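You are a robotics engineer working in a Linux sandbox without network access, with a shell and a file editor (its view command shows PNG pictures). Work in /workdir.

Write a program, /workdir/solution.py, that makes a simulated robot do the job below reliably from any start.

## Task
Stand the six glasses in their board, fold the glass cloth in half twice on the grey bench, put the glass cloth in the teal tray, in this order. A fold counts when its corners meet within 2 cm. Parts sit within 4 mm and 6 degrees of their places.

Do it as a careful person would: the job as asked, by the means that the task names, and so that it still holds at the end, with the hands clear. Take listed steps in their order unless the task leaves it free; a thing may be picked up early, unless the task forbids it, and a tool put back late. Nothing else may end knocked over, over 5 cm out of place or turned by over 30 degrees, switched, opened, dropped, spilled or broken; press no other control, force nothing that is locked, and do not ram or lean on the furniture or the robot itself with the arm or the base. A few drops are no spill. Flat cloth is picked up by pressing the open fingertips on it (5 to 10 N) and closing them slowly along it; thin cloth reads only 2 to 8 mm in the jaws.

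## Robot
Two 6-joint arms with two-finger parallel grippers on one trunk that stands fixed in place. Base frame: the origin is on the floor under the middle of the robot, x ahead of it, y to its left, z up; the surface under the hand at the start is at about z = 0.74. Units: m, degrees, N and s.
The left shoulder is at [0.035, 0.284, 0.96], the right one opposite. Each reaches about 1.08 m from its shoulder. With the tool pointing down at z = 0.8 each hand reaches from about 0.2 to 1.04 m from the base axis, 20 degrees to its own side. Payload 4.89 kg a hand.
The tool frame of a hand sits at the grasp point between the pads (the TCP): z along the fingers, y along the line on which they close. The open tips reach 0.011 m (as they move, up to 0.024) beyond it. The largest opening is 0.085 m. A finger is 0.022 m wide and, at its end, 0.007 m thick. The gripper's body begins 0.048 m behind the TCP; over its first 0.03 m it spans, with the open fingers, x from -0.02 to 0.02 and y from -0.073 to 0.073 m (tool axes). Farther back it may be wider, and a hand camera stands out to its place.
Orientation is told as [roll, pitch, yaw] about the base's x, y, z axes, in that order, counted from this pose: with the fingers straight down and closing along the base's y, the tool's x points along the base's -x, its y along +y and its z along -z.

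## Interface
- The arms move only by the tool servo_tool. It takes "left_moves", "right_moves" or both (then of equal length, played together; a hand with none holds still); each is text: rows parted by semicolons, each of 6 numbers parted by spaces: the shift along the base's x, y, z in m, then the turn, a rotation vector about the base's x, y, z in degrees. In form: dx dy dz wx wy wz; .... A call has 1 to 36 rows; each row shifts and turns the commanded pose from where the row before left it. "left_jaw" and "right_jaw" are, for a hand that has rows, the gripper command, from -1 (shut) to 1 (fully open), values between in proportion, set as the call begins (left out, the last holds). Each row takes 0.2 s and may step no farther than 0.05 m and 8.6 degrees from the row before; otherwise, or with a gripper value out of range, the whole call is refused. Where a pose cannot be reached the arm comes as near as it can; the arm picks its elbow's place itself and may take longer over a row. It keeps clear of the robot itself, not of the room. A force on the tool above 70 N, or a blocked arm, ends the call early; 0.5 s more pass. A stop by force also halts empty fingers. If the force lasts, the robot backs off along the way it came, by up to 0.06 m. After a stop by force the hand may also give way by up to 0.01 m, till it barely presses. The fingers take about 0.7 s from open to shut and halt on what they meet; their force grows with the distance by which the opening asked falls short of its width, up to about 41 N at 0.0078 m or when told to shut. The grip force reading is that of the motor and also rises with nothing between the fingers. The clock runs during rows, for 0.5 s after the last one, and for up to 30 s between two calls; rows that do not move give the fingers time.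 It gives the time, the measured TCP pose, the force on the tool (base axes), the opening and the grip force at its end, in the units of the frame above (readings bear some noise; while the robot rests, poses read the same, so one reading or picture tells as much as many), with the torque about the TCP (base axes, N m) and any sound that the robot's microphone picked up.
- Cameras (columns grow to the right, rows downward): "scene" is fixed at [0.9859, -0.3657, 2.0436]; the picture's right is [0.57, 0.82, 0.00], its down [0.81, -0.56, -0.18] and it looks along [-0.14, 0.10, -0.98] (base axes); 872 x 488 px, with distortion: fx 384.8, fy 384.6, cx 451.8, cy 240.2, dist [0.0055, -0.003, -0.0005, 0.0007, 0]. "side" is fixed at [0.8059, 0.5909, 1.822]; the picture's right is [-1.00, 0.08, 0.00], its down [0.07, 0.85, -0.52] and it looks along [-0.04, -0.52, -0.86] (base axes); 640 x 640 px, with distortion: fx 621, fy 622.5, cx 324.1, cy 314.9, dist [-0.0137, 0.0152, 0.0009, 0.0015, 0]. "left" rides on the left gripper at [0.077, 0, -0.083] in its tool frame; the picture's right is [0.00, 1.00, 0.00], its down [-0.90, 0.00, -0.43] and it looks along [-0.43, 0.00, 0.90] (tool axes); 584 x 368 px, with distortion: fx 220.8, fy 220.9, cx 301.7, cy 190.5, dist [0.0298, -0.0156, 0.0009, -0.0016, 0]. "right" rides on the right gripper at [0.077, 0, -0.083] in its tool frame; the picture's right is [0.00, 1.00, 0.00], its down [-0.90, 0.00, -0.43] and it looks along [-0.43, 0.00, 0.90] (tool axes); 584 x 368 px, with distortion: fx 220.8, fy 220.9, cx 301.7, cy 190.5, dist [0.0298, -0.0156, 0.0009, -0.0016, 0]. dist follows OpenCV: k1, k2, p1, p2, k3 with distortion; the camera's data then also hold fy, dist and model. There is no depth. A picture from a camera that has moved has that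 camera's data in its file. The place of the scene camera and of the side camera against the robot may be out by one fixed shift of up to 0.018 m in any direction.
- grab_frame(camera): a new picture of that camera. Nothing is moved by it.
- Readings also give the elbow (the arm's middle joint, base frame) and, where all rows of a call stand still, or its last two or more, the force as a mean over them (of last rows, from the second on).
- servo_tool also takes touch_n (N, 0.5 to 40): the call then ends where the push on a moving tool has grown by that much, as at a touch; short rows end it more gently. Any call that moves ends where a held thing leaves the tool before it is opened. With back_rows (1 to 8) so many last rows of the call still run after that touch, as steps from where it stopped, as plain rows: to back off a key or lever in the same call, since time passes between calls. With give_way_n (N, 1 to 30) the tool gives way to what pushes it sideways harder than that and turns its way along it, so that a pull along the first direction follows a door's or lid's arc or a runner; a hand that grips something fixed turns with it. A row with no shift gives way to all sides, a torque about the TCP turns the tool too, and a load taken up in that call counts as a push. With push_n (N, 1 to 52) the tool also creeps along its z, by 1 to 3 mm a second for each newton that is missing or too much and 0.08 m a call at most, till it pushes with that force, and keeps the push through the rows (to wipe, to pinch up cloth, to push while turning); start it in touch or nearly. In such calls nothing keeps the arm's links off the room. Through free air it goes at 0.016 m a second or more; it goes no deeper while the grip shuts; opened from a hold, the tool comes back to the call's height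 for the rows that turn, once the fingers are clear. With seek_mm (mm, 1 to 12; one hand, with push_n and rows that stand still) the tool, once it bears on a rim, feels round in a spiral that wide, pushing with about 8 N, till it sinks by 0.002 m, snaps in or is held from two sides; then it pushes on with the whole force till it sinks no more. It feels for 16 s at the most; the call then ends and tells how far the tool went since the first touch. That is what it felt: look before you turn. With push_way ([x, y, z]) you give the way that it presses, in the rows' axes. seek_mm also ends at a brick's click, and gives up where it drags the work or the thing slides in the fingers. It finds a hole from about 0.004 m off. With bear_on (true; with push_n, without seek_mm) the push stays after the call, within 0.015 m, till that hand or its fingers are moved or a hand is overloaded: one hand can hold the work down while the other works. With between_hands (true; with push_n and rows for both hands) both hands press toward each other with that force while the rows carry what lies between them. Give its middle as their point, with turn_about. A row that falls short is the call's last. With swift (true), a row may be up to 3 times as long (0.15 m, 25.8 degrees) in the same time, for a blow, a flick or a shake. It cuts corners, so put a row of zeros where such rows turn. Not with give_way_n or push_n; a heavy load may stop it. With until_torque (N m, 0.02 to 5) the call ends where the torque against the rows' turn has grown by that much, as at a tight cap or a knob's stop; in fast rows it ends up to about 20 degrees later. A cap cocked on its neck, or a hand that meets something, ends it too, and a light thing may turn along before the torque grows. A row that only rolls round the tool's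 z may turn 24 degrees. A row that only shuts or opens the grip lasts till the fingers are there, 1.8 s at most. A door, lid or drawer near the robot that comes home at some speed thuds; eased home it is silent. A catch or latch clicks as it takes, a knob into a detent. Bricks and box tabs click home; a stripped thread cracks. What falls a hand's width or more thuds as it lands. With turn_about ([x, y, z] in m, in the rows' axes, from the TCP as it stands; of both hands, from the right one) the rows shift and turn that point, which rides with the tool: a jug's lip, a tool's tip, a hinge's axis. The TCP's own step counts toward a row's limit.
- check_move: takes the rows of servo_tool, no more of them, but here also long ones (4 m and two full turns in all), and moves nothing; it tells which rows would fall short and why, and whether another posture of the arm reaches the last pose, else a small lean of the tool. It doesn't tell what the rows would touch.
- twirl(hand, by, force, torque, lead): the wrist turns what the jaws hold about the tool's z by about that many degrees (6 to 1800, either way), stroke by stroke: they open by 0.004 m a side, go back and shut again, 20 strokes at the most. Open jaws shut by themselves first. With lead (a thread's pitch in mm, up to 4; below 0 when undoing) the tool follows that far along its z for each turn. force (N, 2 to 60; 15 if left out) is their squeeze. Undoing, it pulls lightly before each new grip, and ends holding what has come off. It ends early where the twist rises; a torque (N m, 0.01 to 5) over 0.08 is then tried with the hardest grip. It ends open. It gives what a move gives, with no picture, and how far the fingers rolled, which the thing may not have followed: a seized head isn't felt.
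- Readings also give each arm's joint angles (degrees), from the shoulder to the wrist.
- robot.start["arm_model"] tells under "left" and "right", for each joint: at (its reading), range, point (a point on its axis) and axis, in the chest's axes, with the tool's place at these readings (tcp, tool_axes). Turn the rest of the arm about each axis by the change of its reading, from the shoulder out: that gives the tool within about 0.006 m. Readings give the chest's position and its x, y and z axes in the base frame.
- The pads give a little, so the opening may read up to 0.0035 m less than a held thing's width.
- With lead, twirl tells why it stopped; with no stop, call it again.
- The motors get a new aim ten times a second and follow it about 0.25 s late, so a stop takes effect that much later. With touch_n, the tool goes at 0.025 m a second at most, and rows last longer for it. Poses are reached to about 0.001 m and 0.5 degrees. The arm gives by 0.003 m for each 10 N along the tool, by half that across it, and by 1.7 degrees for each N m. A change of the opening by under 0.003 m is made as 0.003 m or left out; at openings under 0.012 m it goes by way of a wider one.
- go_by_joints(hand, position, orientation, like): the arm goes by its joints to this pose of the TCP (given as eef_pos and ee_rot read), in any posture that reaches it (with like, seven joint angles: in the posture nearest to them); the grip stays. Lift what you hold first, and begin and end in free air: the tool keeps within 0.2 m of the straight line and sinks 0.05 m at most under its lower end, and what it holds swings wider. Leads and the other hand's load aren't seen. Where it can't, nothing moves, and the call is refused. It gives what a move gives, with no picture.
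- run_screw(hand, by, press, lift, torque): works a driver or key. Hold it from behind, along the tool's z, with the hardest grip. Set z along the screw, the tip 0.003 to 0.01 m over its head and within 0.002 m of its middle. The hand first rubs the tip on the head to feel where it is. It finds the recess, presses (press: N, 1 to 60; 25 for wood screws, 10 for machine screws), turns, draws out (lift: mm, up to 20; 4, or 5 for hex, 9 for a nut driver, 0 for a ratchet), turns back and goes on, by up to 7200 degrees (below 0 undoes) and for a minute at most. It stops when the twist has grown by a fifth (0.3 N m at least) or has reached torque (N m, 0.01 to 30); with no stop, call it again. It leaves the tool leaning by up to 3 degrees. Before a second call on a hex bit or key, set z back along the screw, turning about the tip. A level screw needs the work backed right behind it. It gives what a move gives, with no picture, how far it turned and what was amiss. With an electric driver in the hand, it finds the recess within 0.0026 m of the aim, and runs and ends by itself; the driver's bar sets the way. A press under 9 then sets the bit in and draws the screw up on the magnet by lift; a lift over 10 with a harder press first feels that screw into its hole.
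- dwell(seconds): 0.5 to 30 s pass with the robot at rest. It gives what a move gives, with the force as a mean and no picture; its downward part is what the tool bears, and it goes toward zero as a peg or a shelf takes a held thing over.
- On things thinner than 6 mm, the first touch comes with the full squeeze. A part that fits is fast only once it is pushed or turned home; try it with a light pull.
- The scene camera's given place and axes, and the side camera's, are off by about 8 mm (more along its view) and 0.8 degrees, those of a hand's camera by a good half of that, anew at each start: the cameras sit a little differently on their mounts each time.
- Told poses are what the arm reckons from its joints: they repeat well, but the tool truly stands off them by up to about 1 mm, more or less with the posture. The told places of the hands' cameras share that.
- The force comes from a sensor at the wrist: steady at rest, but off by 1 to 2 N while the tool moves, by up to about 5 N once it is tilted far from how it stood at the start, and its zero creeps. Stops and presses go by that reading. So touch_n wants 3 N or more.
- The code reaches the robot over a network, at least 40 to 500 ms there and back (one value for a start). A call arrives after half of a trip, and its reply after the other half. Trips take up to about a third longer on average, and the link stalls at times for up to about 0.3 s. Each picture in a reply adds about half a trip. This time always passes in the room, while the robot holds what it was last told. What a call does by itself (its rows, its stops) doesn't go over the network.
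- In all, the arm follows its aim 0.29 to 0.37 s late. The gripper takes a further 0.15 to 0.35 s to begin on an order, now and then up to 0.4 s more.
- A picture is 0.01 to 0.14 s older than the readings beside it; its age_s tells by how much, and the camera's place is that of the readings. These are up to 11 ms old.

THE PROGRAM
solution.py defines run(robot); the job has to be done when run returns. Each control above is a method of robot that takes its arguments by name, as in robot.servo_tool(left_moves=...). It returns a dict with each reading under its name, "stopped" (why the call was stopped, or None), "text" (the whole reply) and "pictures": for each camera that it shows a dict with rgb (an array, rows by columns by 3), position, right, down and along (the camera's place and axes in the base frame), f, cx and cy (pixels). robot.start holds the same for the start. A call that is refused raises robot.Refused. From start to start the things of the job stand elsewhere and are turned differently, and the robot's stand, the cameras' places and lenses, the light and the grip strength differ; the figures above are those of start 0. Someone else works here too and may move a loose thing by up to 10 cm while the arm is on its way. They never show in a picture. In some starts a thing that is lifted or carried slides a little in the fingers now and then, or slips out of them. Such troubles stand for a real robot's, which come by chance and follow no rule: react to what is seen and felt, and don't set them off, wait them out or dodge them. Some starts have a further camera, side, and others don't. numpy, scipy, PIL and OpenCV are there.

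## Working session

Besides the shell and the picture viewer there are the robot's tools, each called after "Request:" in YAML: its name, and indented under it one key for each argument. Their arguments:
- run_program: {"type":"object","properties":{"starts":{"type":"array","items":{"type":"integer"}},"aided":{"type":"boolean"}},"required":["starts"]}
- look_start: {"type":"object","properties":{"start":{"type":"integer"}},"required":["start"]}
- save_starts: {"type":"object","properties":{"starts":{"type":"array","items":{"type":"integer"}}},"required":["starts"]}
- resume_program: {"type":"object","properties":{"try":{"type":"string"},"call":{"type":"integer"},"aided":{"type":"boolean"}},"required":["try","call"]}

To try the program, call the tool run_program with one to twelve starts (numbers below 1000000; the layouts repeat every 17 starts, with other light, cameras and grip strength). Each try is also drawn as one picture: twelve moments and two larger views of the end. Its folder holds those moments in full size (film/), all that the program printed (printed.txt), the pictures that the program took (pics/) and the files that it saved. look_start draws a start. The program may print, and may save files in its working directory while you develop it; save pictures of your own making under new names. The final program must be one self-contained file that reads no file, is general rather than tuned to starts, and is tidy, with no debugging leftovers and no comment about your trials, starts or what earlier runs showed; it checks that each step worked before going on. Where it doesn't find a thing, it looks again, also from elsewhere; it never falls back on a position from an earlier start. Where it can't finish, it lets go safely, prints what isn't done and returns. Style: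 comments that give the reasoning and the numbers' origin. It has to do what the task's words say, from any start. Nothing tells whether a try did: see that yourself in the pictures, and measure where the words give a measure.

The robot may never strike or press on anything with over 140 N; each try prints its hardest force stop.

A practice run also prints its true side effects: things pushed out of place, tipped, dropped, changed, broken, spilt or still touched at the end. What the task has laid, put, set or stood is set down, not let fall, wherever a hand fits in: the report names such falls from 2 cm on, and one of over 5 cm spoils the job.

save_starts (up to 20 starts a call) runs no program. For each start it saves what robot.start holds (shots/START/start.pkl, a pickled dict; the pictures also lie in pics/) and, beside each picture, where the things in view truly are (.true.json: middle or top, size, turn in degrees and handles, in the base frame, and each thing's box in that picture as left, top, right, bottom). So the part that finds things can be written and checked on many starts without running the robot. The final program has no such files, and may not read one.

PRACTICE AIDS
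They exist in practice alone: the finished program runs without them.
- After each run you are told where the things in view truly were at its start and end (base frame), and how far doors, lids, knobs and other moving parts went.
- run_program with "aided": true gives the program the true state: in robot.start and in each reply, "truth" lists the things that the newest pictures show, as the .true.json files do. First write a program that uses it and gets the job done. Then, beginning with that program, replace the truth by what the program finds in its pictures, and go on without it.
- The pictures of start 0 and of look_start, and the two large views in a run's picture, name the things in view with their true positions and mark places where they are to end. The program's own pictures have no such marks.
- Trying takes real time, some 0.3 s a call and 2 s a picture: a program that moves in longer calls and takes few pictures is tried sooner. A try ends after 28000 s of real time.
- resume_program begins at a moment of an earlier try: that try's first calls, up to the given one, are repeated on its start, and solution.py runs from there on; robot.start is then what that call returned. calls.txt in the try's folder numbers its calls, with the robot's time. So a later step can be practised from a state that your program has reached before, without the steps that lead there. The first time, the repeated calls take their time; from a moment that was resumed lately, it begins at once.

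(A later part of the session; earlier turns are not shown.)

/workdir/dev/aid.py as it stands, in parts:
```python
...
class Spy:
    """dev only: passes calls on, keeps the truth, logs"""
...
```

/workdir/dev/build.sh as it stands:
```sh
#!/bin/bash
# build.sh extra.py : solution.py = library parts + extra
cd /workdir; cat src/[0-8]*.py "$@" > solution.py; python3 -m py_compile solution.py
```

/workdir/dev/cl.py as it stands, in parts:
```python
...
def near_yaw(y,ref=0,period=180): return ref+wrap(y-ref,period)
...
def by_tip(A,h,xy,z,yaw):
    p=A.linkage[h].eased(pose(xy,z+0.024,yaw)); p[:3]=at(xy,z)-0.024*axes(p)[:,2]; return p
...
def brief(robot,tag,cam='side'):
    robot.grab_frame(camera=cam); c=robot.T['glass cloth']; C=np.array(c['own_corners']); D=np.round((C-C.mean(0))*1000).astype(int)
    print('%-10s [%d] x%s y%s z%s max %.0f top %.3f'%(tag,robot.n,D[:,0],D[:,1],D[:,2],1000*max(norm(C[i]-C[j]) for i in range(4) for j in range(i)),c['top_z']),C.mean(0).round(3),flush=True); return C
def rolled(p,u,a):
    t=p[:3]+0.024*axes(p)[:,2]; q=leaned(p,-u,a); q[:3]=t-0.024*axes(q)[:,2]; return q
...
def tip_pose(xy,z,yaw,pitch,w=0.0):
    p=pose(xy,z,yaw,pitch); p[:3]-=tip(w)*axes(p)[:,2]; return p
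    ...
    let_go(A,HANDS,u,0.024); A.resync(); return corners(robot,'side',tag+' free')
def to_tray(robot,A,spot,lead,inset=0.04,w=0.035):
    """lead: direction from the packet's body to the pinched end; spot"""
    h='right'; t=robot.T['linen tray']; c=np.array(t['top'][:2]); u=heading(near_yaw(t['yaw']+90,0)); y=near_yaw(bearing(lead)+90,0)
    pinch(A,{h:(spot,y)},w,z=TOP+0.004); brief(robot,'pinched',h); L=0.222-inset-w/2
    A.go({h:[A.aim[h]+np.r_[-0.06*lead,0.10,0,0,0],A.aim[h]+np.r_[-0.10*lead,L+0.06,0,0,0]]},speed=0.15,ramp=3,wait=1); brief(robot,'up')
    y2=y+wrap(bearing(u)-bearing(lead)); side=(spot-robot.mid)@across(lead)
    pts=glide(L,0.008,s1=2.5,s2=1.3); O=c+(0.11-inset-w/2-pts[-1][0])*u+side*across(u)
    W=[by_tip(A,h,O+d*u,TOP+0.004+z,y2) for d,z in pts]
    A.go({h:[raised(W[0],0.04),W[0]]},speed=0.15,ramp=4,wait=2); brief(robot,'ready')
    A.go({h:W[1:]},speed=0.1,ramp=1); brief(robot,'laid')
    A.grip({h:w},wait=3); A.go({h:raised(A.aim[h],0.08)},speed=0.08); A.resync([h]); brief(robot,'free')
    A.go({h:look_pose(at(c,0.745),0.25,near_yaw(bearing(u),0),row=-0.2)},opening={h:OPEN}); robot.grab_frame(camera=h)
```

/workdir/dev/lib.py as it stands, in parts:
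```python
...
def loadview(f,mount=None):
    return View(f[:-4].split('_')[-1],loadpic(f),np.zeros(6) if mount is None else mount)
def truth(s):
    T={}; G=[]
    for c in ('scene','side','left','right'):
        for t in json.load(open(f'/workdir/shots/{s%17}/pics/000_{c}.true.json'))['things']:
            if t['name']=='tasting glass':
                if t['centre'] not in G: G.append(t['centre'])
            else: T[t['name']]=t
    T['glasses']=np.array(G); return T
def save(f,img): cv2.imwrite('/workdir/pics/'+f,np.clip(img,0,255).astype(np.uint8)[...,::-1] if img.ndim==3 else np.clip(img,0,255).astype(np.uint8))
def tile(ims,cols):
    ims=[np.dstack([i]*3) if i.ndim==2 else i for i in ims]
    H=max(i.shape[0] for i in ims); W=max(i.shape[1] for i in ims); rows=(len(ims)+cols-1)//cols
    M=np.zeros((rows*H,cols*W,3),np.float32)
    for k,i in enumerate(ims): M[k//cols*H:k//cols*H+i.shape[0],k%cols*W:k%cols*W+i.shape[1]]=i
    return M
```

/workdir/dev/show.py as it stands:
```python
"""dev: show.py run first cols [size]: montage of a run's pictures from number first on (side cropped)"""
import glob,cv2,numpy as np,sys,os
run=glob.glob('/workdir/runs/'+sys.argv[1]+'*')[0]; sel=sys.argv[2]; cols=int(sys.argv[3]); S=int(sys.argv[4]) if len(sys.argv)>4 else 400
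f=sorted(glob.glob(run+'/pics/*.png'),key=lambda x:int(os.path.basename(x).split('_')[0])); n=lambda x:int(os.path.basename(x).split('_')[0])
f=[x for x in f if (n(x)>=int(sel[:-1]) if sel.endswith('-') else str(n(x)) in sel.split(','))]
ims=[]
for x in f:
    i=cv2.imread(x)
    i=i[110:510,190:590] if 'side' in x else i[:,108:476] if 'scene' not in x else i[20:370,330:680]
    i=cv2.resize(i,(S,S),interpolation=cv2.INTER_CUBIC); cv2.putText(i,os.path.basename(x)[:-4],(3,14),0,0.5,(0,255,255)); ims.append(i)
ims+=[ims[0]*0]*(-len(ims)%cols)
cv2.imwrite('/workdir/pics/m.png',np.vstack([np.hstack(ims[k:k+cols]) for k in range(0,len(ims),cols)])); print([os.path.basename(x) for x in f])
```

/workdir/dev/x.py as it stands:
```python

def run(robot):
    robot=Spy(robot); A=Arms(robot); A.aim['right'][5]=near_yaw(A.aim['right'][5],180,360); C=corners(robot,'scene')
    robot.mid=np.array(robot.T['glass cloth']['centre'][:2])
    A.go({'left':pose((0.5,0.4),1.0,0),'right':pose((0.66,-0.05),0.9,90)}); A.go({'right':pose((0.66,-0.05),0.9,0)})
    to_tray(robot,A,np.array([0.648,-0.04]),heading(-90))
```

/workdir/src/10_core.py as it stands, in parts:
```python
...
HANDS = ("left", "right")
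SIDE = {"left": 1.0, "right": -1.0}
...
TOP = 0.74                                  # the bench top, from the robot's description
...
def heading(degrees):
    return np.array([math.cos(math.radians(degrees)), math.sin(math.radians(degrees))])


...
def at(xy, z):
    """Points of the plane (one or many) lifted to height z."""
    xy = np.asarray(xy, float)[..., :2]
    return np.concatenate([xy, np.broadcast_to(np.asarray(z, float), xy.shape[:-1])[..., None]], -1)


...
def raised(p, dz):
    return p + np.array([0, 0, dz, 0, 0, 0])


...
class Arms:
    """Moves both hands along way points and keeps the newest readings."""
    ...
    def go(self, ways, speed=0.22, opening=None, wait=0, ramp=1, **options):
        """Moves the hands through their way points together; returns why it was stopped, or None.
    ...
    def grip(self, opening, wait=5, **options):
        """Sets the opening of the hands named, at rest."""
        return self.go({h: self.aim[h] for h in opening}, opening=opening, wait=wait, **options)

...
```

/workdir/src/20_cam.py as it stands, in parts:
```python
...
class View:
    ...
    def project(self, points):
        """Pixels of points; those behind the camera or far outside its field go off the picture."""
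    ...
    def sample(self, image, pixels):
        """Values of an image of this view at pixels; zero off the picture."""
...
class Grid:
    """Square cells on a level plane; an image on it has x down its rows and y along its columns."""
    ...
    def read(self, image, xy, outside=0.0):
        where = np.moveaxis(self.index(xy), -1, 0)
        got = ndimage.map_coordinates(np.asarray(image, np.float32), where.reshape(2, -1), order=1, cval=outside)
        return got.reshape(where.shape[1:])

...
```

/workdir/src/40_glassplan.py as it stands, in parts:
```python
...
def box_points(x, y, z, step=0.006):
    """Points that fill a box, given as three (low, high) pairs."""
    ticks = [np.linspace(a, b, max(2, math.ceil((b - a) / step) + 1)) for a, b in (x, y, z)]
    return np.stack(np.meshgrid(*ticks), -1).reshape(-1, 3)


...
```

Request:
resume_program:
  try: "024_start0"
  call: 145
  aided: true

```text
start 0: the program ran to its end; ended at 291 s after 18 calls; force stops 0; side effects: none; picture: runs/033_start0/film.png
truly, at the start (base frame, m): tasting board middle [0.894, 0.167, 0.75], turned -154.0 degrees; tasting glass middle [0.617, -0.039, 0.77], turned -131.0 degrees; tasting glass middle [0.7, 0.235, 0.77], turned 172.0 degrees; tasting glass middle [0.541, 0.29, 0.77], turned -137.0 degrees; tasting glass middle [0.581, 0.105, 0.77], turned -35.0 degrees; tasting glass middle [0.691, 0.316, 0.77], turned -8.0 degrees; tasting glass middle [0.746, -0.007, 0.77], turned -59.0 degrees; glass cloth middle [0.657, -0.157, 0.761], its own corners [[0.655, -0.058, 0.755], [0.741, -0.105, 0.742], [0.697, -0.145, 0.794], [0.507, -0.246, 0.744]], 26% lying open; grey bench top [0.83, -0.15, 0.74], turned -90.0 degrees; linen tray top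 [0.722, -0.43, 0.744], turned -93.0 degrees; teal tray middle [0.722, -0.43, 0.752], turned -93.0 degrees
truly, at the end (base frame, m): tasting board middle [0.894, 0.167, 0.75], turned -154.0 degrees; tasting glass middle [0.851, 0.11, 0.776], turned -131.0 degrees; tasting glass middle [0.966, 0.164, 0.776], turned 170.0 degrees; tasting glass middle [0.823, 0.167, 0.776], turned -137.0 degrees; tasting glass middle [0.88, 0.194, 0.776], turned -35.0 degrees; tasting glass middle [0.909, 0.137, 0.776], turned -8.0 degrees; tasting glass middle [0.937, 0.223, 0.776], turned -59.0 degrees; glass cloth middle [0.654, -0.355, 0.754], its own corners [[0.633, -0.216, 0.741], [0.64, -0.249, 0.741], [0.755, -0.369, 0.745], [0.83, -0.394, 0.745]], 36% lying open; grey bench top [0.83, -0.15, 0.74], turned -90.0 degrees; linen tray top [0.722, -0.43, 0.744], turned -93.0 degrees; teal tray middle [0.722, -0.43, 0.752], turned -93.0 degrees
 [1] t=0 real=2 [[0.702, -0.061, 0.741], [0.687, -0.08, 0.741], [0.693, -0.086, 0.747], [0.701, -0.084, 0.747]] open 0.26 top 0.768 
  shut [('right', '0.7686 8.3 0.0056')] 270.2
pinched    [7] x[ 1 -6 -2  6] y[12 -1 -4 -6] z[-3 -3  3  3] max 20 top 0.771 [ 0.694 -0.068  0.744]
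up         [9] x[ 2 -9  2  6] y[-53 -68  68  55] z[-95 -96  93  99] max 233 top 0.979 [ 0.694 -0.011  0.837]
ready      [11] x[ 27  22 -31 -19] y[ 77  44 -64 -58] z[-73 -73  69  76] max 208 top 0.932 [ 0.621 -0.3    0.814]
laid       [13] x[-80 -73  44 109] y[ 90  57 -61 -85] z[-2 -2  2  2] max 258 top 0.782 [ 0.713 -0.306  0.743]
free       [16] x[-82 -75  40 115] y[ 91  58 -62 -87] z[-2 -2  2  2] max 266 top 0.781 [ 0.714 -0.307  0.743]
```

```bash
cd /workdir && sed -i "s/to_tray(robot,A,np.array(\[0.648,-0.04\]),heading(-90))/to_tray(robot,A,np.array([0.648,-0.025]),heading(-90),0.055,0.06)/" dev/x.py && python3 - <<'EOF'
s=open('/workdir/dev/cl.py').read()
s=s.replace("wait=1); brief(robot,'up')\n    y2=","wait=1); C=brief(robot,'up')\n    if np.ptp(C[:,2])>0.06: return\n    y2=")
open('/workdir/dev/cl.py','w').write(s)
EOF
dev/build.sh dev/aid.py dev/cl.py dev/x.py && python3 dev/mock.py 0 | cut -c1-100 | tail -1
```

```text
free       [18] x[   5   91   47 -143] y[  81   34   -6 -107] z[ -4 -17  35 -15] max 273 top 0.800 [
```

Request:
resume_program:
  try: "024_start0"
  call: 145
  aided: true

```text
start 0: the program ran to its end; ended at 289 s after 18 calls; force stops 0; side effects: none; picture: runs/034_start0/film.png
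truly, at the start (base frame, m): tasting board middle [0.894, 0.167, 0.75], turned -154.0 degrees; tasting glass middle [0.617, -0.039, 0.77], turned -131.0 degrees; tasting glass middle [0.7, 0.235, 0.77], turned 172.0 degrees; tasting glass middle [0.541, 0.29, 0.77], turned -137.0 degrees; tasting glass middle [0.581, 0.105, 0.77], turned -35.0 degrees; tasting glass middle [0.691, 0.316, 0.77], turned -8.0 degrees; tasting glass middle [0.746, -0.007, 0.77], turned -59.0 degrees; glass cloth middle [0.657, -0.157, 0.761], its own corners [[0.655, -0.058, 0.755], [0.741, -0.105, 0.742], [0.697, -0.145, 0.794], [0.507, -0.246, 0.744]], 26% lying open; grey bench top [0.83, -0.15, 0.74], turned -90.0 degrees; linen tray top [0.722, -0.43, 0.744], turned -93.0 degrees; teal tray middle [0.722, -0.43, 0.752], turned -93.0 degrees
truly, at the end (base frame, m): tasting board middle [0.894, 0.167, 0.75], turned -154.0 degrees; tasting glass middle [0.851, 0.11, 0.776], turned -131.0 degrees; tasting glass middle [0.966, 0.164, 0.776], turned 170.0 degrees; tasting glass middle [0.823, 0.167, 0.776], turned -137.0 degrees; tasting glass middle [0.88, 0.194, 0.776], turned -35.0 degrees; tasting glass middle [0.909, 0.137, 0.776], turned -8.0 degrees; tasting glass middle [0.937, 0.223, 0.776], turned -59.0 degrees; glass cloth middle [0.696, -0.428, 0.752], its own corners [[0.74, -0.365, 0.745], [0.751, -0.379, 0.746], [0.759, -0.373, 0.745], [0.801, -0.372, 0.745]], 23% lying open; grey bench top [0.83, -0.15, 0.74], turned -90.0 degrees; linen tray top [0.722, -0.43, 0.744], turned -93.0 degrees; teal tray middle [0.722, -0.43, 0.752], turned -93.0 degrees
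 [1] t=0 real=1 [[0.702, -0.061, 0.741], [0.687, -0.08, 0.741], [0.693, -0.086, 0.747], [0.701, -0.084, 0.747]] open 0.26 top 0.768 
  shut [('right', '0.7682 9.5 0.0099')] 267.5
pinched    [7] x[ 6 -8 -2  5] y[12 -3 -5 -6] z[-2 -2  1  2] max 21 top 0.771 [ 0.695 -0.057  0.743]
up         [9] x[ 2 -6  1  2] y[  7   5   2 -14] z[ 5 -7 -3  5] max 24 top 0.957 [0.695 0.055 0.912]
ready      [11] x[-7 -7 -4 17] y[ 4 -6  1  2] z[ 5 -7 -3  6] max 28 top 0.909 [ 0.597 -0.366  0.863]
laid       [13] x[-18  -8  -1  28] y[ 6 -7 -1  2] z[0 0 0 1] max 46 top 0.780 [ 0.757 -0.372  0.745]
free       [16] x[-23 -12  -4  38] y[ 7 -7 -1  0] z[0 1 0 0] max 61 top 0.778 [ 0.763 -0.372  0.745]
```

```bash
cd /workdir && python3 dev/show.py 034 185- 3 400
```

```text
['189_right.png', '192_side.png', '194_side.png', '196_side.png', '200_side.png', '202_right.png']
```

View /workdir/pics/m.png

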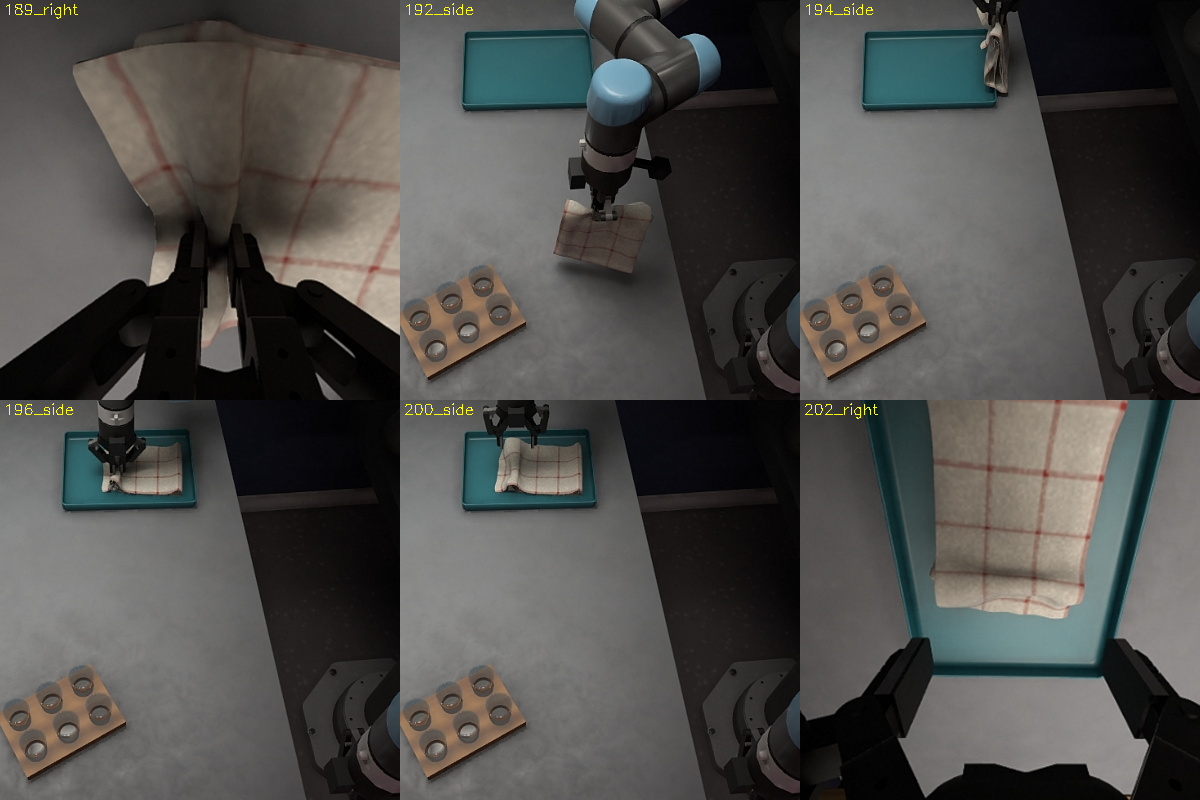

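```bash
cd /workdir && python3 - <<'EOF'
s=open('/workdir/dev/cl.py').read()
s=s.replace("def to_tray(robot,A,spot,lead,inset=0.04,w=0.035):","def to_tray(robot,A,spot,lead,inset=0.04,w=0.035,roll=0):")
s=s.replace("""    W=[by_tip(A,h,O+d*u,TOP+0.004+z,y2) for d,z in pts]
""","""    W=[rolled(by_tip(A,h,O+d*u,TOP+0.004+z+0.008*roll/45,y2),u,-roll*(k==3)) for k,(d,z) in enumerate(pts)]
    if roll: W.insert(3,rolled(by_tip(A,h,O+(pts[-1][0]-0.05)*u,TOP+0.07,y2),u,-roll))
""")
s=s.replace("""    A.grip({h:w},wait=3); A.go({h:raised(A.aim[h],0.08)},speed=0.08);""","""    A.go({h:[rolled(raised(A.aim[h],0.002),u,roll)]}); brief(robot,'upright')
    A.grip({h:w+0.01},wait=3); A.go({h:raised(A.aim[h],0.08)},speed=0.08);""")
open('/workdir/dev/cl.py','w').write(s)
EOF
sed -i "s/np.array(\[0.648,-0.025\]),heading(-90),0.055,0.06)/np.array([0.662,-0.032]),heading(-90),0.048,0.058,40)/" dev/x.py
dev/build.sh dev/aid.py dev/cl.py dev/x.py && python3 dev/mock.py 0 | cut -c1-100 | tail -1
```

```text
free       [20] x[   5   91   47 -143] y[  81   34   -6 -107] z[ -4 -17  35 -15] max 273 top 0.800 [
```

Request:
resume_program:
  try: "034_start0"
  call: 145
  aided: true

```text
start 0: the program ran to its end; ended at 291 s after 20 calls; force stops 0; side effects: none; picture: runs/035_start0/film.png
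truly, at the start (base frame, m): tasting board middle [0.894, 0.167, 0.75], turned -154.0 degrees; tasting glass middle [0.617, -0.039, 0.77], turned -131.0 degrees; tasting glass middle [0.7, 0.235, 0.77], turned 172.0 degrees; tasting glass middle [0.541, 0.29, 0.77], turned -137.0 degrees; tasting glass middle [0.581, 0.105, 0.77], turned -35.0 degrees; tasting glass middle [0.691, 0.316, 0.77], turned -8.0 degrees; tasting glass middle [0.746, -0.007, 0.77], turned -59.0 degrees; glass cloth middle [0.657, -0.157, 0.761], its own corners [[0.655, -0.058, 0.755], [0.741, -0.105, 0.742], [0.697, -0.145, 0.794], [0.507, -0.246, 0.744]], 26% lying open; grey bench top [0.83, -0.15, 0.74], turned -90.0 degrees; linen tray top [0.722, -0.43, 0.744], turned -93.0 degrees; teal tray middle [0.722, -0.43, 0.752], turned -93.0 degrees
truly, at the end (base frame, m): tasting board middle [0.894, 0.167, 0.75], turned -154.0 degrees; tasting glass middle [0.851, 0.11, 0.776], turned -131.0 degrees; tasting glass middle [0.966, 0.164, 0.776], turned 170.0 degrees; tasting glass middle [0.823, 0.167, 0.776], turned -137.0 degrees; tasting glass middle [0.88, 0.194, 0.776], turned -35.0 degrees; tasting glass middle [0.909, 0.137, 0.776], turned -8.0 degrees; tasting glass middle [0.937, 0.223, 0.776], turned -59.0 degrees; glass cloth middle [0.71, -0.422, 0.751], its own corners [[0.804, -0.38, 0.745], [0.818, -0.394, 0.745], [0.821, -0.386, 0.748], [0.823, -0.38, 0.749]], 24% lying open; grey bench top [0.83, -0.15, 0.74], turned -90.0 degrees; linen tray top [0.722, -0.43, 0.744], turned -93.0 degrees; teal tray middle [0.722, -0.43, 0.752], turned -93.0 degrees
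 [1] t=0 real=1 [[0.702, -0.061, 0.741], [0.687, -0.08, 0.741], [0.693, -0.086, 0.747], [0.701, -0.084, 0.747]] open 0.26 top 0.768 
  shut [('right', '0.7684 7.9 0.0105')] 267.9
pinched    [7] x[ 6 -8 -4  4] y[14 -2 -5 -6] z[-4 -4  4  6] max 23 top 0.771 [ 0.696 -0.061  0.745]
up         [9] x[ 4 -8 -1  5] y[  7   5  -2 -11] z[ 6 -8 -3  3] max 23 top 0.964 [0.698 0.055 0.919]
ready      [11] x[-9 -5  2 12] y[ 5 -9 -1  4] z[ 5 -8 -3  4] max 25 top 0.925 [ 0.595 -0.363  0.878]
laid       [13] x[-7  4  3  1] y[ 4 -8 -1  7] z[-1 -4  2  4] max 17 top 0.782 [ 0.785 -0.373  0.749]
upright    [15] x[-11   5   3   3] y[ 3 -9  0  7] z[-1 -1  0  2] max 20 top 0.781 [ 0.784 -0.373  0.746]
free       [18] x[-12   2   5   7] y[ 5 -9 -1  5] z[-2 -2  1  2] max 20 top 0.775 [ 0.816 -0.385  0.747]
```

```bash
cd /workdir && python3 dev/show.py 035 189- 4 360
```

```text
['190_right.png', '192_side.png', '194_side.png', '196_side.png', '199_side.png', '202_side.png', '204_right.png']
```

View /workdir/pics/m.png

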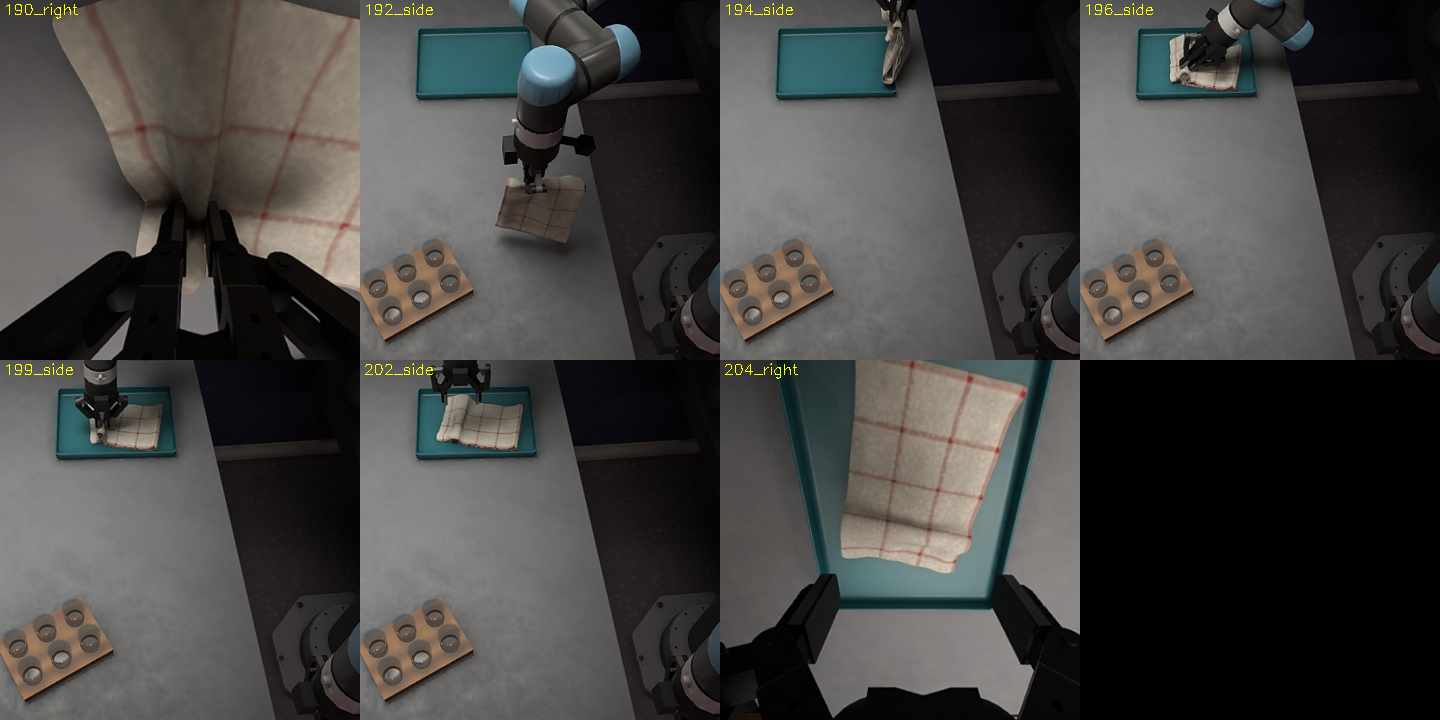

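```bash
cd /workdir && cat > dev/x.py <<'EOF'

def run(robot):
    robot=Spy(robot); A=Arms(robot); A.aim['right'][5]=near_yaw(A.aim['right'][5],180,360)
    PT={'right':-8,'left':-24}
    P=lambda x,z,b=0,a=0:{h:rolled(tip_pose(np.array([x,-0.05])+0.044*heading(b)*SIDE[h],TOP+0.004+z,b-180 if h=='left' else b,PT[h]),heading(0),a) for h in HANDS}
    P=lambda x,z,b=90,a=0:{h:rolled(tip_pose(np.array([x,-0.05])+0.044*heading(b)*SIDE[h],TOP+0.004+z,b-180 if h=='left' else b,PT[h]),heading(0),a) for h in HANDS}
    W=[P(0.6,0.25,180),P(0.52,0.25,135),P(0.44,0.25,90)]
    A.go({h:[w[h] for w in W] for h in HANDS},speed=0.12,ramp=3)
    for z0,z1,a in ((0.012,0.006,0),(0.08,0.006,0),(0.02,0.012,30)):
        A.go(P(0.45,z0,90,a),speed=0.15,ramp=3,wait=2); brief(robot,'down')
        A.go(P(0.735,z1,90,a),speed=0.12,ramp=2); brief(robot,str((z0,a)))
        A.go({h:[P(0.6,0.2)[h],P(0.45,0.24)[h]] for h in HANDS},speed=0.2,ramp=2)
EOF
dev/build.sh dev/aid.py dev/cl.py dev/x.py && python3 dev/mock.py 0 | cut -c1-100 | tail -1
```

```text
(0.02, 30) [16] x[   5   91   47 -143] y[  81   34   -6 -107] z[ -4 -17  35 -15] max 273 top 0.800 [
```

Request:
resume_program:
  try: "024_start0"
  call: 140
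  aided: true

```text
start 0: the program ran to its end; ended at 280 s after 16 calls; force stops 0; side effects: glass cloth is still touched; picture: runs/036_start0/film.png
truly, at the start (base frame, m): tasting board middle [0.894, 0.167, 0.75], turned -154.0 degrees; tasting glass middle [0.617, -0.039, 0.77], turned -131.0 degrees; tasting glass middle [0.7, 0.235, 0.77], turned 172.0 degrees; tasting glass middle [0.541, 0.29, 0.77], turned -137.0 degrees; tasting glass middle [0.581, 0.105, 0.77], turned -35.0 degrees; tasting glass middle [0.691, 0.316, 0.77], turned -8.0 degrees; tasting glass middle [0.746, -0.007, 0.77], turned -59.0 degrees; glass cloth middle [0.657, -0.157, 0.761], its own corners [[0.655, -0.058, 0.755], [0.741, -0.105, 0.742], [0.697, -0.145, 0.794], [0.507, -0.246, 0.744]], 26% lying open; grey bench top [0.83, -0.15, 0.74], turned -90.0 degrees; linen tray top [0.722, -0.43, 0.744], turned -93.0 degrees; teal tray middle [0.722, -0.43, 0.752], turned -93.0 degrees
truly, at the end (base frame, m): tasting board middle [0.894, 0.167, 0.75], turned -154.0 degrees; tasting glass middle [0.851, 0.11, 0.776], turned -131.0 degrees; tasting glass middle [0.966, 0.164, 0.776], turned 170.0 degrees; tasting glass middle [0.823, 0.167, 0.776], turned -137.0 degrees; tasting glass middle [0.88, 0.194, 0.776], turned -35.0 degrees; tasting glass middle [0.909, 0.137, 0.776], turned -8.0 degrees; tasting glass middle [0.937, 0.223, 0.776], turned -59.0 degrees; glass cloth middle [0.446, -0.05, 0.885], its own corners [[0.453, -0.119, 0.777], [0.455, -0.111, 0.773], [0.446, -0.107, 0.775], [0.439, -0.112, 0.782]], 5% lying open; grey bench top [0.83, -0.15, 0.74], turned -90.0 degrees; linen tray top [0.722, -0.43, 0.744], turned -93.0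 degrees
down       [3] x[ 1  8 -1 -7] y[-3  8  4 -7] z[ 1 -2 -3  4] max 22 top 0.773 [ 0.448 -0.104  0.55 ]
(0.012, 0) [5] x[ 4 -1 -2 -2] y[-1  8 -2 -6] z[-3 -3  2  3] max 15 top 0.767 [ 0.535 -0.115  0.745]
down       [8] x[ 5  7 -2 -9] y[-2  4  2 -4] z[ 0 -3 -2  5] max 20 top 0.840 [ 0.447 -0.111  0.617]
(0.08, 0)  [10] x[ 6 -1 -2 -4] y[-3  4  0  0] z[-5 -3  2  5] max 14 top 0.766 [ 0.543 -0.128  0.746]
down       [13] x[  5   7   0 -12] y[-4  2  5 -2] z[-1 -4 -1  7] max 23 top 0.777 [ 0.446 -0.116  0.558]
(0.02, 30) [15] x[ 5 -1 -3  0] y[-6  0  4  1] z[-5 -4  3  4] max 15 top 0.769 [ 0.536 -0.125  0.746]
```

```bash
cd /workdir && cat > dev/x.py <<'EOF'

def run(robot):
    robot=Spy(robot); A=Arms(robot); h='right'
    P=lambda x,z,a=0:{h:rolled(tip_pose((x,-0.08),TOP+0.002+z,90,0),heading(0),a)}
    A.go(P(0.44,0.25),speed=0.12,ramp=3)
    for z0,z1,a in ((0.012,0.006,0),(0.06,0.006,0),(0.02,0.012,30)):
        A.go(P(0.45,z0,a),speed=0.15,ramp=3,wait=2); brief(robot,'down')
        A.go(P(0.735,z1,a),speed=0.12,ramp=2); brief(robot,str((z0,a)))
        if not a: A.go({h:[P(0.6,0.2)[h],P(0.45,0.24)[h]]},speed=0.2,ramp=2)
EOF
dev/build.sh dev/aid.py dev/cl.py dev/x.py && python3 dev/mock.py 0 | cut -c1-100 | tail -1
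```

```text
(0.02, 30) [15] x[   5   91   47 -143] y[  81   34   -6 -107] z[ -4 -17  35 -15] max 273 top 0.800 [
```

Request:
resume_program:
  try: "019_start0"
  call: 137
  aided: true

```text
start 0: the program ran to its end; ended at 270 s after 15 calls; force stops 0; side effects: glass cloth is still touched; picture: runs/037_start0/film.png
truly, at the start (base frame, m): tasting board middle [0.894, 0.167, 0.75], turned -154.0 degrees; tasting glass middle [0.617, -0.039, 0.77], turned -131.0 degrees; tasting glass middle [0.7, 0.235, 0.77], turned 172.0 degrees; tasting glass middle [0.541, 0.29, 0.77], turned -137.0 degrees; tasting glass middle [0.581, 0.105, 0.77], turned -35.0 degrees; tasting glass middle [0.691, 0.316, 0.77], turned -8.0 degrees; tasting glass middle [0.746, -0.007, 0.77], turned -59.0 degrees; glass cloth middle [0.657, -0.157, 0.761], its own corners [[0.655, -0.058, 0.755], [0.741, -0.105, 0.742], [0.697, -0.145, 0.794], [0.507, -0.246, 0.744]], 26% lying open; grey bench top [0.83, -0.15, 0.74], turned -90.0 degrees; linen tray top [0.722, -0.43, 0.744], turned -93.0 degrees; teal tray middle [0.722, -0.43, 0.752], turned -93.0 degrees
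truly, at the end (base frame, m): tasting board middle [0.894, 0.167, 0.75], turned -154.0 degrees; tasting glass middle [0.851, 0.11, 0.776], turned -131.0 degrees; tasting glass middle [0.966, 0.164, 0.776], turned 170.0 degrees; tasting glass middle [0.823, 0.167, 0.776], turned -137.0 degrees; tasting glass middle [0.88, 0.194, 0.776], turned -35.0 degrees; tasting glass middle [0.909, 0.137, 0.776], turned -8.0 degrees; tasting glass middle [0.937, 0.223, 0.776], turned -59.0 degrees; glass cloth middle [0.641, -0.069, 0.746], its own corners [[0.539, 0.008, 0.747], [0.541, 0.003, 0.746], [0.542, 0.006, 0.742], [0.54, 0.001, 0.741]], 25% lying open; grey bench top [0.83, -0.15, 0.74], turned -90.0 degrees; linen tray top [0.722, -0.43, 0.744], turned -93.0 degrees; teal tray middle [0.722, -0.43, 0.752], turned -93.0 degrees
down       [3] x[ 1 -6  0  5] y[ 4  0 -1 -2] z[ 1 -2 -2  2] max 12 top 0.777 [ 0.467 -0.001  0.562]
(0.012, 0) [5] x[-2 -1  2  1] y[ 8  0 -6 -4] z[ 0  1  1 -1] max 15 top 0.780 [ 0.539 -0.003  0.742]
down       [8] x[ -6 -10   1  15] y[ 9 -2 -3 -3] z[ 3  0 -2 -2] max 24 top 0.825 [0.434 0.004 0.609]
(0.06, 0)  [10] x[-4  1  2  3] y[ 4 -1 -2 -2] z[ 3  2 -1 -3] max 11 top 0.783 [ 0.538 -0.002  0.744]
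down       [13] x[-4 -5  0 10] y[ 0 -2  6 -4] z[ 2  0  0 -3] max 16 top 0.777 [ 0.462 -0.002  0.564]
(0.02, 30) [15] x[-1  1  2  0] y[ 3 -2  1 -4] z[ 3  2 -2 -3] max 9 top 0.777 [0.54  0.005 0.744]
```

```bash
cd /workdir && cat > dev/t1.py <<'EOF'
exec(open('/workdir/dev/lib.py').read())
for s in range(17):
    T=truth(s); b=T['grey bench']; t=T['linen tray']; d=T['tasting board']; c=T['glass cloth']
    print(s,'bench x %.2f y %.2f..%.2f yaw %d'%(b['top'][0]-0.34,b['top'][1]-0.59,b['top'][1]+0.59,b['yaw']),'tray',t['top'][:2],t['yaw'],'board',d['centre'][:2],d['yaw'],'cloth',c['centre'][:2],'G x %.2f-%.2f y %.2f %.2f'%(T['glasses'][:,0].min(),T['glasses'][:,0].max(),T['glasses'][:,1].min(),T['glasses'][:,1].max()))
def chroma(rgb):
    l=np.log(cv2.GaussianBlur(rgb,(0,0),0.8)+4); return np.dstack([(l[...,0]+l[...,1])/2-l[...,2],l[...,0]-l[...,1]])
for run in ('004_start13','035_start0','028_start0'):
  out={}
  for f in sorted(glob.glob(f'/workdir/runs/{run}/pics/*.png'))[-30::2]:
    v=loadview(f); 
    if v.name=='side': continue
    P=box_points((0.6,1.1),(-0.5,0.35),(TOP,TOP),0.005); px=v.project(P); ok=(px>2).all(1)&(px<v.size-2).all(1)
    c=v.sample(chroma(v.rgb),px[ok]); br=v.sample(v.rgb.mean(2),px[ok]); c=c[br>35]
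    H,ex,ey=np.histogram2d(c[:,0],c[:,1],80,[[-.4,.4]]*2); H=ndimage.gaussian_filter(H,1.5); i,j=np.unravel_index(H.argmax(),H.shape)
    out.setdefault(v.name,[]).append('%.2f,%.2f,%d'%(ex[i]+.005,ey[j]+.005,np.median(br)))
  print(run,out)
EOF
python3 dev/t1.py
```

```text
0 bench x 0.49 y -0.74..0.44 yaw -90 tray [0.722, -0.43] -93.0 board [0.894, 0.167] -154.0 cloth [0.657, -0.157] G x 0.54-0.75 y -0.04 0.32
1 bench x 0.44 y -0.74..0.44 yaw -90 tray [0.743, -0.47] -89.0 board [0.835, 0.023] -95.0 cloth [0.636, -0.231] G x 0.50-0.78 y 0.04 0.37
2 bench x 0.44 y -0.54..0.64 yaw -90 tray [0.714, -0.316] -113.0 board [0.833, 0.342] 157.0 cloth [0.621, 0.023] G x 0.50-0.71 y 0.19 0.56
3 bench x 0.54 y -0.64..0.54 yaw -90 tray [0.853, -0.368] -69.0 board [0.916, 0.388] 165.0 cloth [0.832, -0.084] G x 0.63-0.91 y 0.11 0.44
4 bench x 0.54 y -0.64..0.54 yaw -90 tray [0.81, -0.441] -73.0 board [0.838, 0.305] -98.0 cloth [0.743, -0.121] G x 0.59-0.69 y 0.05 0.41
5 bench x 0.49 y -0.69..0.49 yaw -90 tray [0.813, -0.443] -93.0 board [0.835, 0.333] -116.0 cloth [0.748, -0.069] G x 0.54-0.81 y 0.05 0.40
6 bench x 0.44 y -0.69..0.49 yaw -90 tray [0.651, -0.414] -103.0 board [0.811, 0.241] 75.0 cloth [0.655, -0.153] G x 0.49-0.67 y 0.05 0.42
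7 bench x 0.44 y -0.59..0.59 yaw -90 tray [0.757, -0.401] -101.0 board [0.876, 0.242] 19.0 cloth [0.673, -0.078] G x 0.51-0.76 y 0.12 0.43
8 bench x 0.59 y -0.64..0.54 yaw -90 tray [0.819, -0.345] -91.0 board [1.088, 0.204] 81.0 cloth [0.778, -0.061] G x 0.67-0.94 y 0.06 0.34
9 bench x 0.49 y -0.74..0.44 yaw -90 tray [0.798, -0.503] -67.0 board [0.954, 0.17] -10.0 cloth [0.71, -0.12] G x 0.56-0.80 y -0.03 0.32
10 bench x 0.44 y -0.74..0.44 yaw -90 tray [0.643, -0.548] -81.0 board [0.842, 0.12] -93.0 cloth [0.625, -0.151] G x 0.48-0.69 y -0.05 0.28
11 bench x 0.54 y -0.59..0.59 yaw -90 tray [0.749, -0.398] -99.0 board [0.918, 0.196] 166.0 cloth [0.772, -0.035] G x 0.61-0.92 y 0.19 0.53
12 bench x 0.44 y -0.74..0.44 yaw -90 tray [0.743, -0.516] -69.0 board [0.809, 0.263] -27.0 cloth [0.647, -0.143] G x 0.52-0.70 y -0.04 0.30
13 bench x 0.44 y -0.59..0.59 yaw -90 tray [0.773, -0.403] -102.0 board [0.737, 0.31] -180.0 cloth [0.656, 0.014] G x 0.49-0.63 y 0.13 0.45
14 bench x 0.49 y -0.64..0.54 yaw -90 tray [0.805, -0.475] -93.0 board [0.876, 0.12] -65.0 cloth [0.735, -0.101] G x 0.54-0.71 y 0.11 0.49
15 bench x 0.59 y -0.54..0.64 yaw -90 tray [0.838, -0.274] -97.0 board [1.043, 0.325] -11.0 cloth [0.78, -0.032] G x 0.66-0.86 y 0.20 0.54
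16 bench x 0.54 y -0.74..0.44 yaw -90 tray [0.724, -0.484] -90.0 board [0.9, 0.047] 78.0 cloth [0.686, -0.209] G x 0.58-0.89 y -0.06 0.33
004_start13 {'left': ['-0.07,-0.01,124', '-0.08,-0.01,99', '-0.08,-0.01,93', '-0.07,-0.01,98', '-0.07,0.01,67', '-0.07,0.01,96', '-0.07,0.01,69', '-0.07,0.01,68', '-0.07,0.01,78', '-0.07,0.01,55', '-0.07,0.01,68', '-0.07,0.01,58'], 'scene': ['-0.09,-0.02,119', '-0.09,-0.02,119'], 'right': ['0.01,0.04,150']}
035_start0 {'right': ['0.02,0.02,92', '0.02,0.02,124']}
028_start0 {'right': ['0.02,0.03,103']}
```

```bash
cd /workdir && cat > dev/t2.py <<'EOF'
exec(open('/workdir/dev/lib.py').read())
g=Grid((0.3,-0.8),(1.35,0.75),0.004); ims=[]
for s in (1,2,3,4,8,9,10,13,15,16,50002,777778):
    v=loadview(f'/workdir/shots/{s}/pics/000_scene.png'); i=v.sample(v.rgb,v.project(at(g.xy,TOP)))[::-1,::-1].copy(); cv2.putText(i,str(s),(3,14),0,0.5,(255,255,0)); ims.append(i)
save('m.png',tile(ims,4))
EOF
python3 dev/t2.py
```

```text
(no output)
```

View /workdir/pics/m.png

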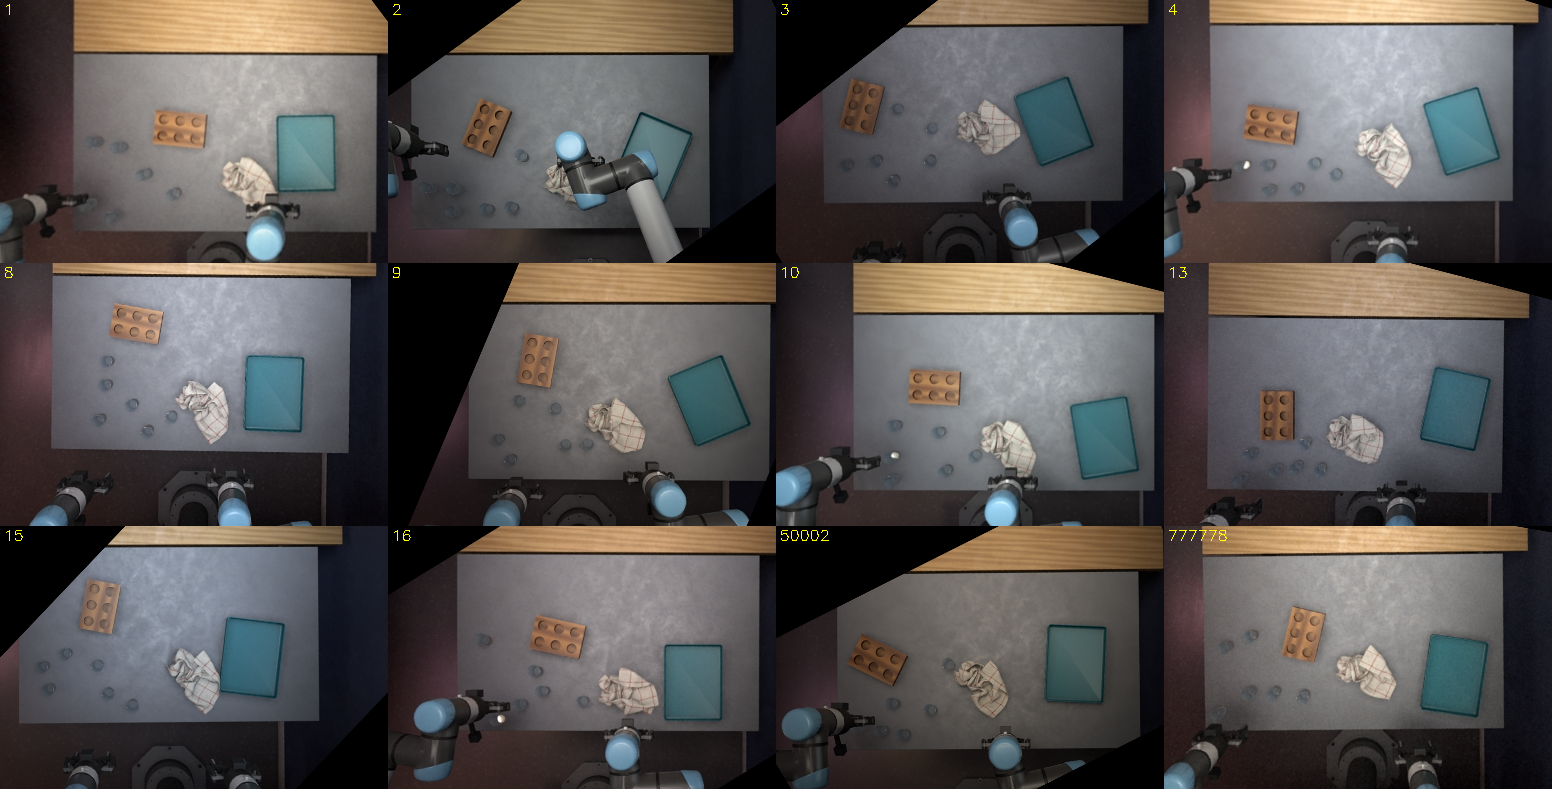

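```bash
cd /workdir && cat > dev/t2.py <<'EOF'
exec(open('/workdir/dev/lib.py').read())
def chroma(rgb):
    l=np.log(cv2.GaussianBlur(rgb,(0,0),0.8)+4); return np.dstack([(l[...,0]+l[...,1])/2-l[...,2],l[...,0]-l[...,1]])
fs=[]
for run,k in (('004_start13',3),('007_start6',3),('007_start2',13)):
    f=sorted(glob.glob(f'/workdir/runs/{run}/pics/*left.png')); fs.append(f[k])
fs.append('/workdir/shots/10/pics/000_left.png')
ims=[]
for f in fs:
    v=loadview(f); c=chroma(v.rgb); m=np.median(c[v.rgb.mean(2)>50],0); ims+=[v.rgb*1.2,128+(c[...,0]-m[0])*500]
print(fs); save('m.png',tile(ims,2))
EOF
python3 dev/t2.py
```

```text
['/workdir/runs/004_start13/pics/009_left.png', '/workdir/runs/007_start6/pics/012_left.png', '/workdir/runs/007_start2/pics/058_left.png', '/workdir/shots/10/pics/000_left.png']
```

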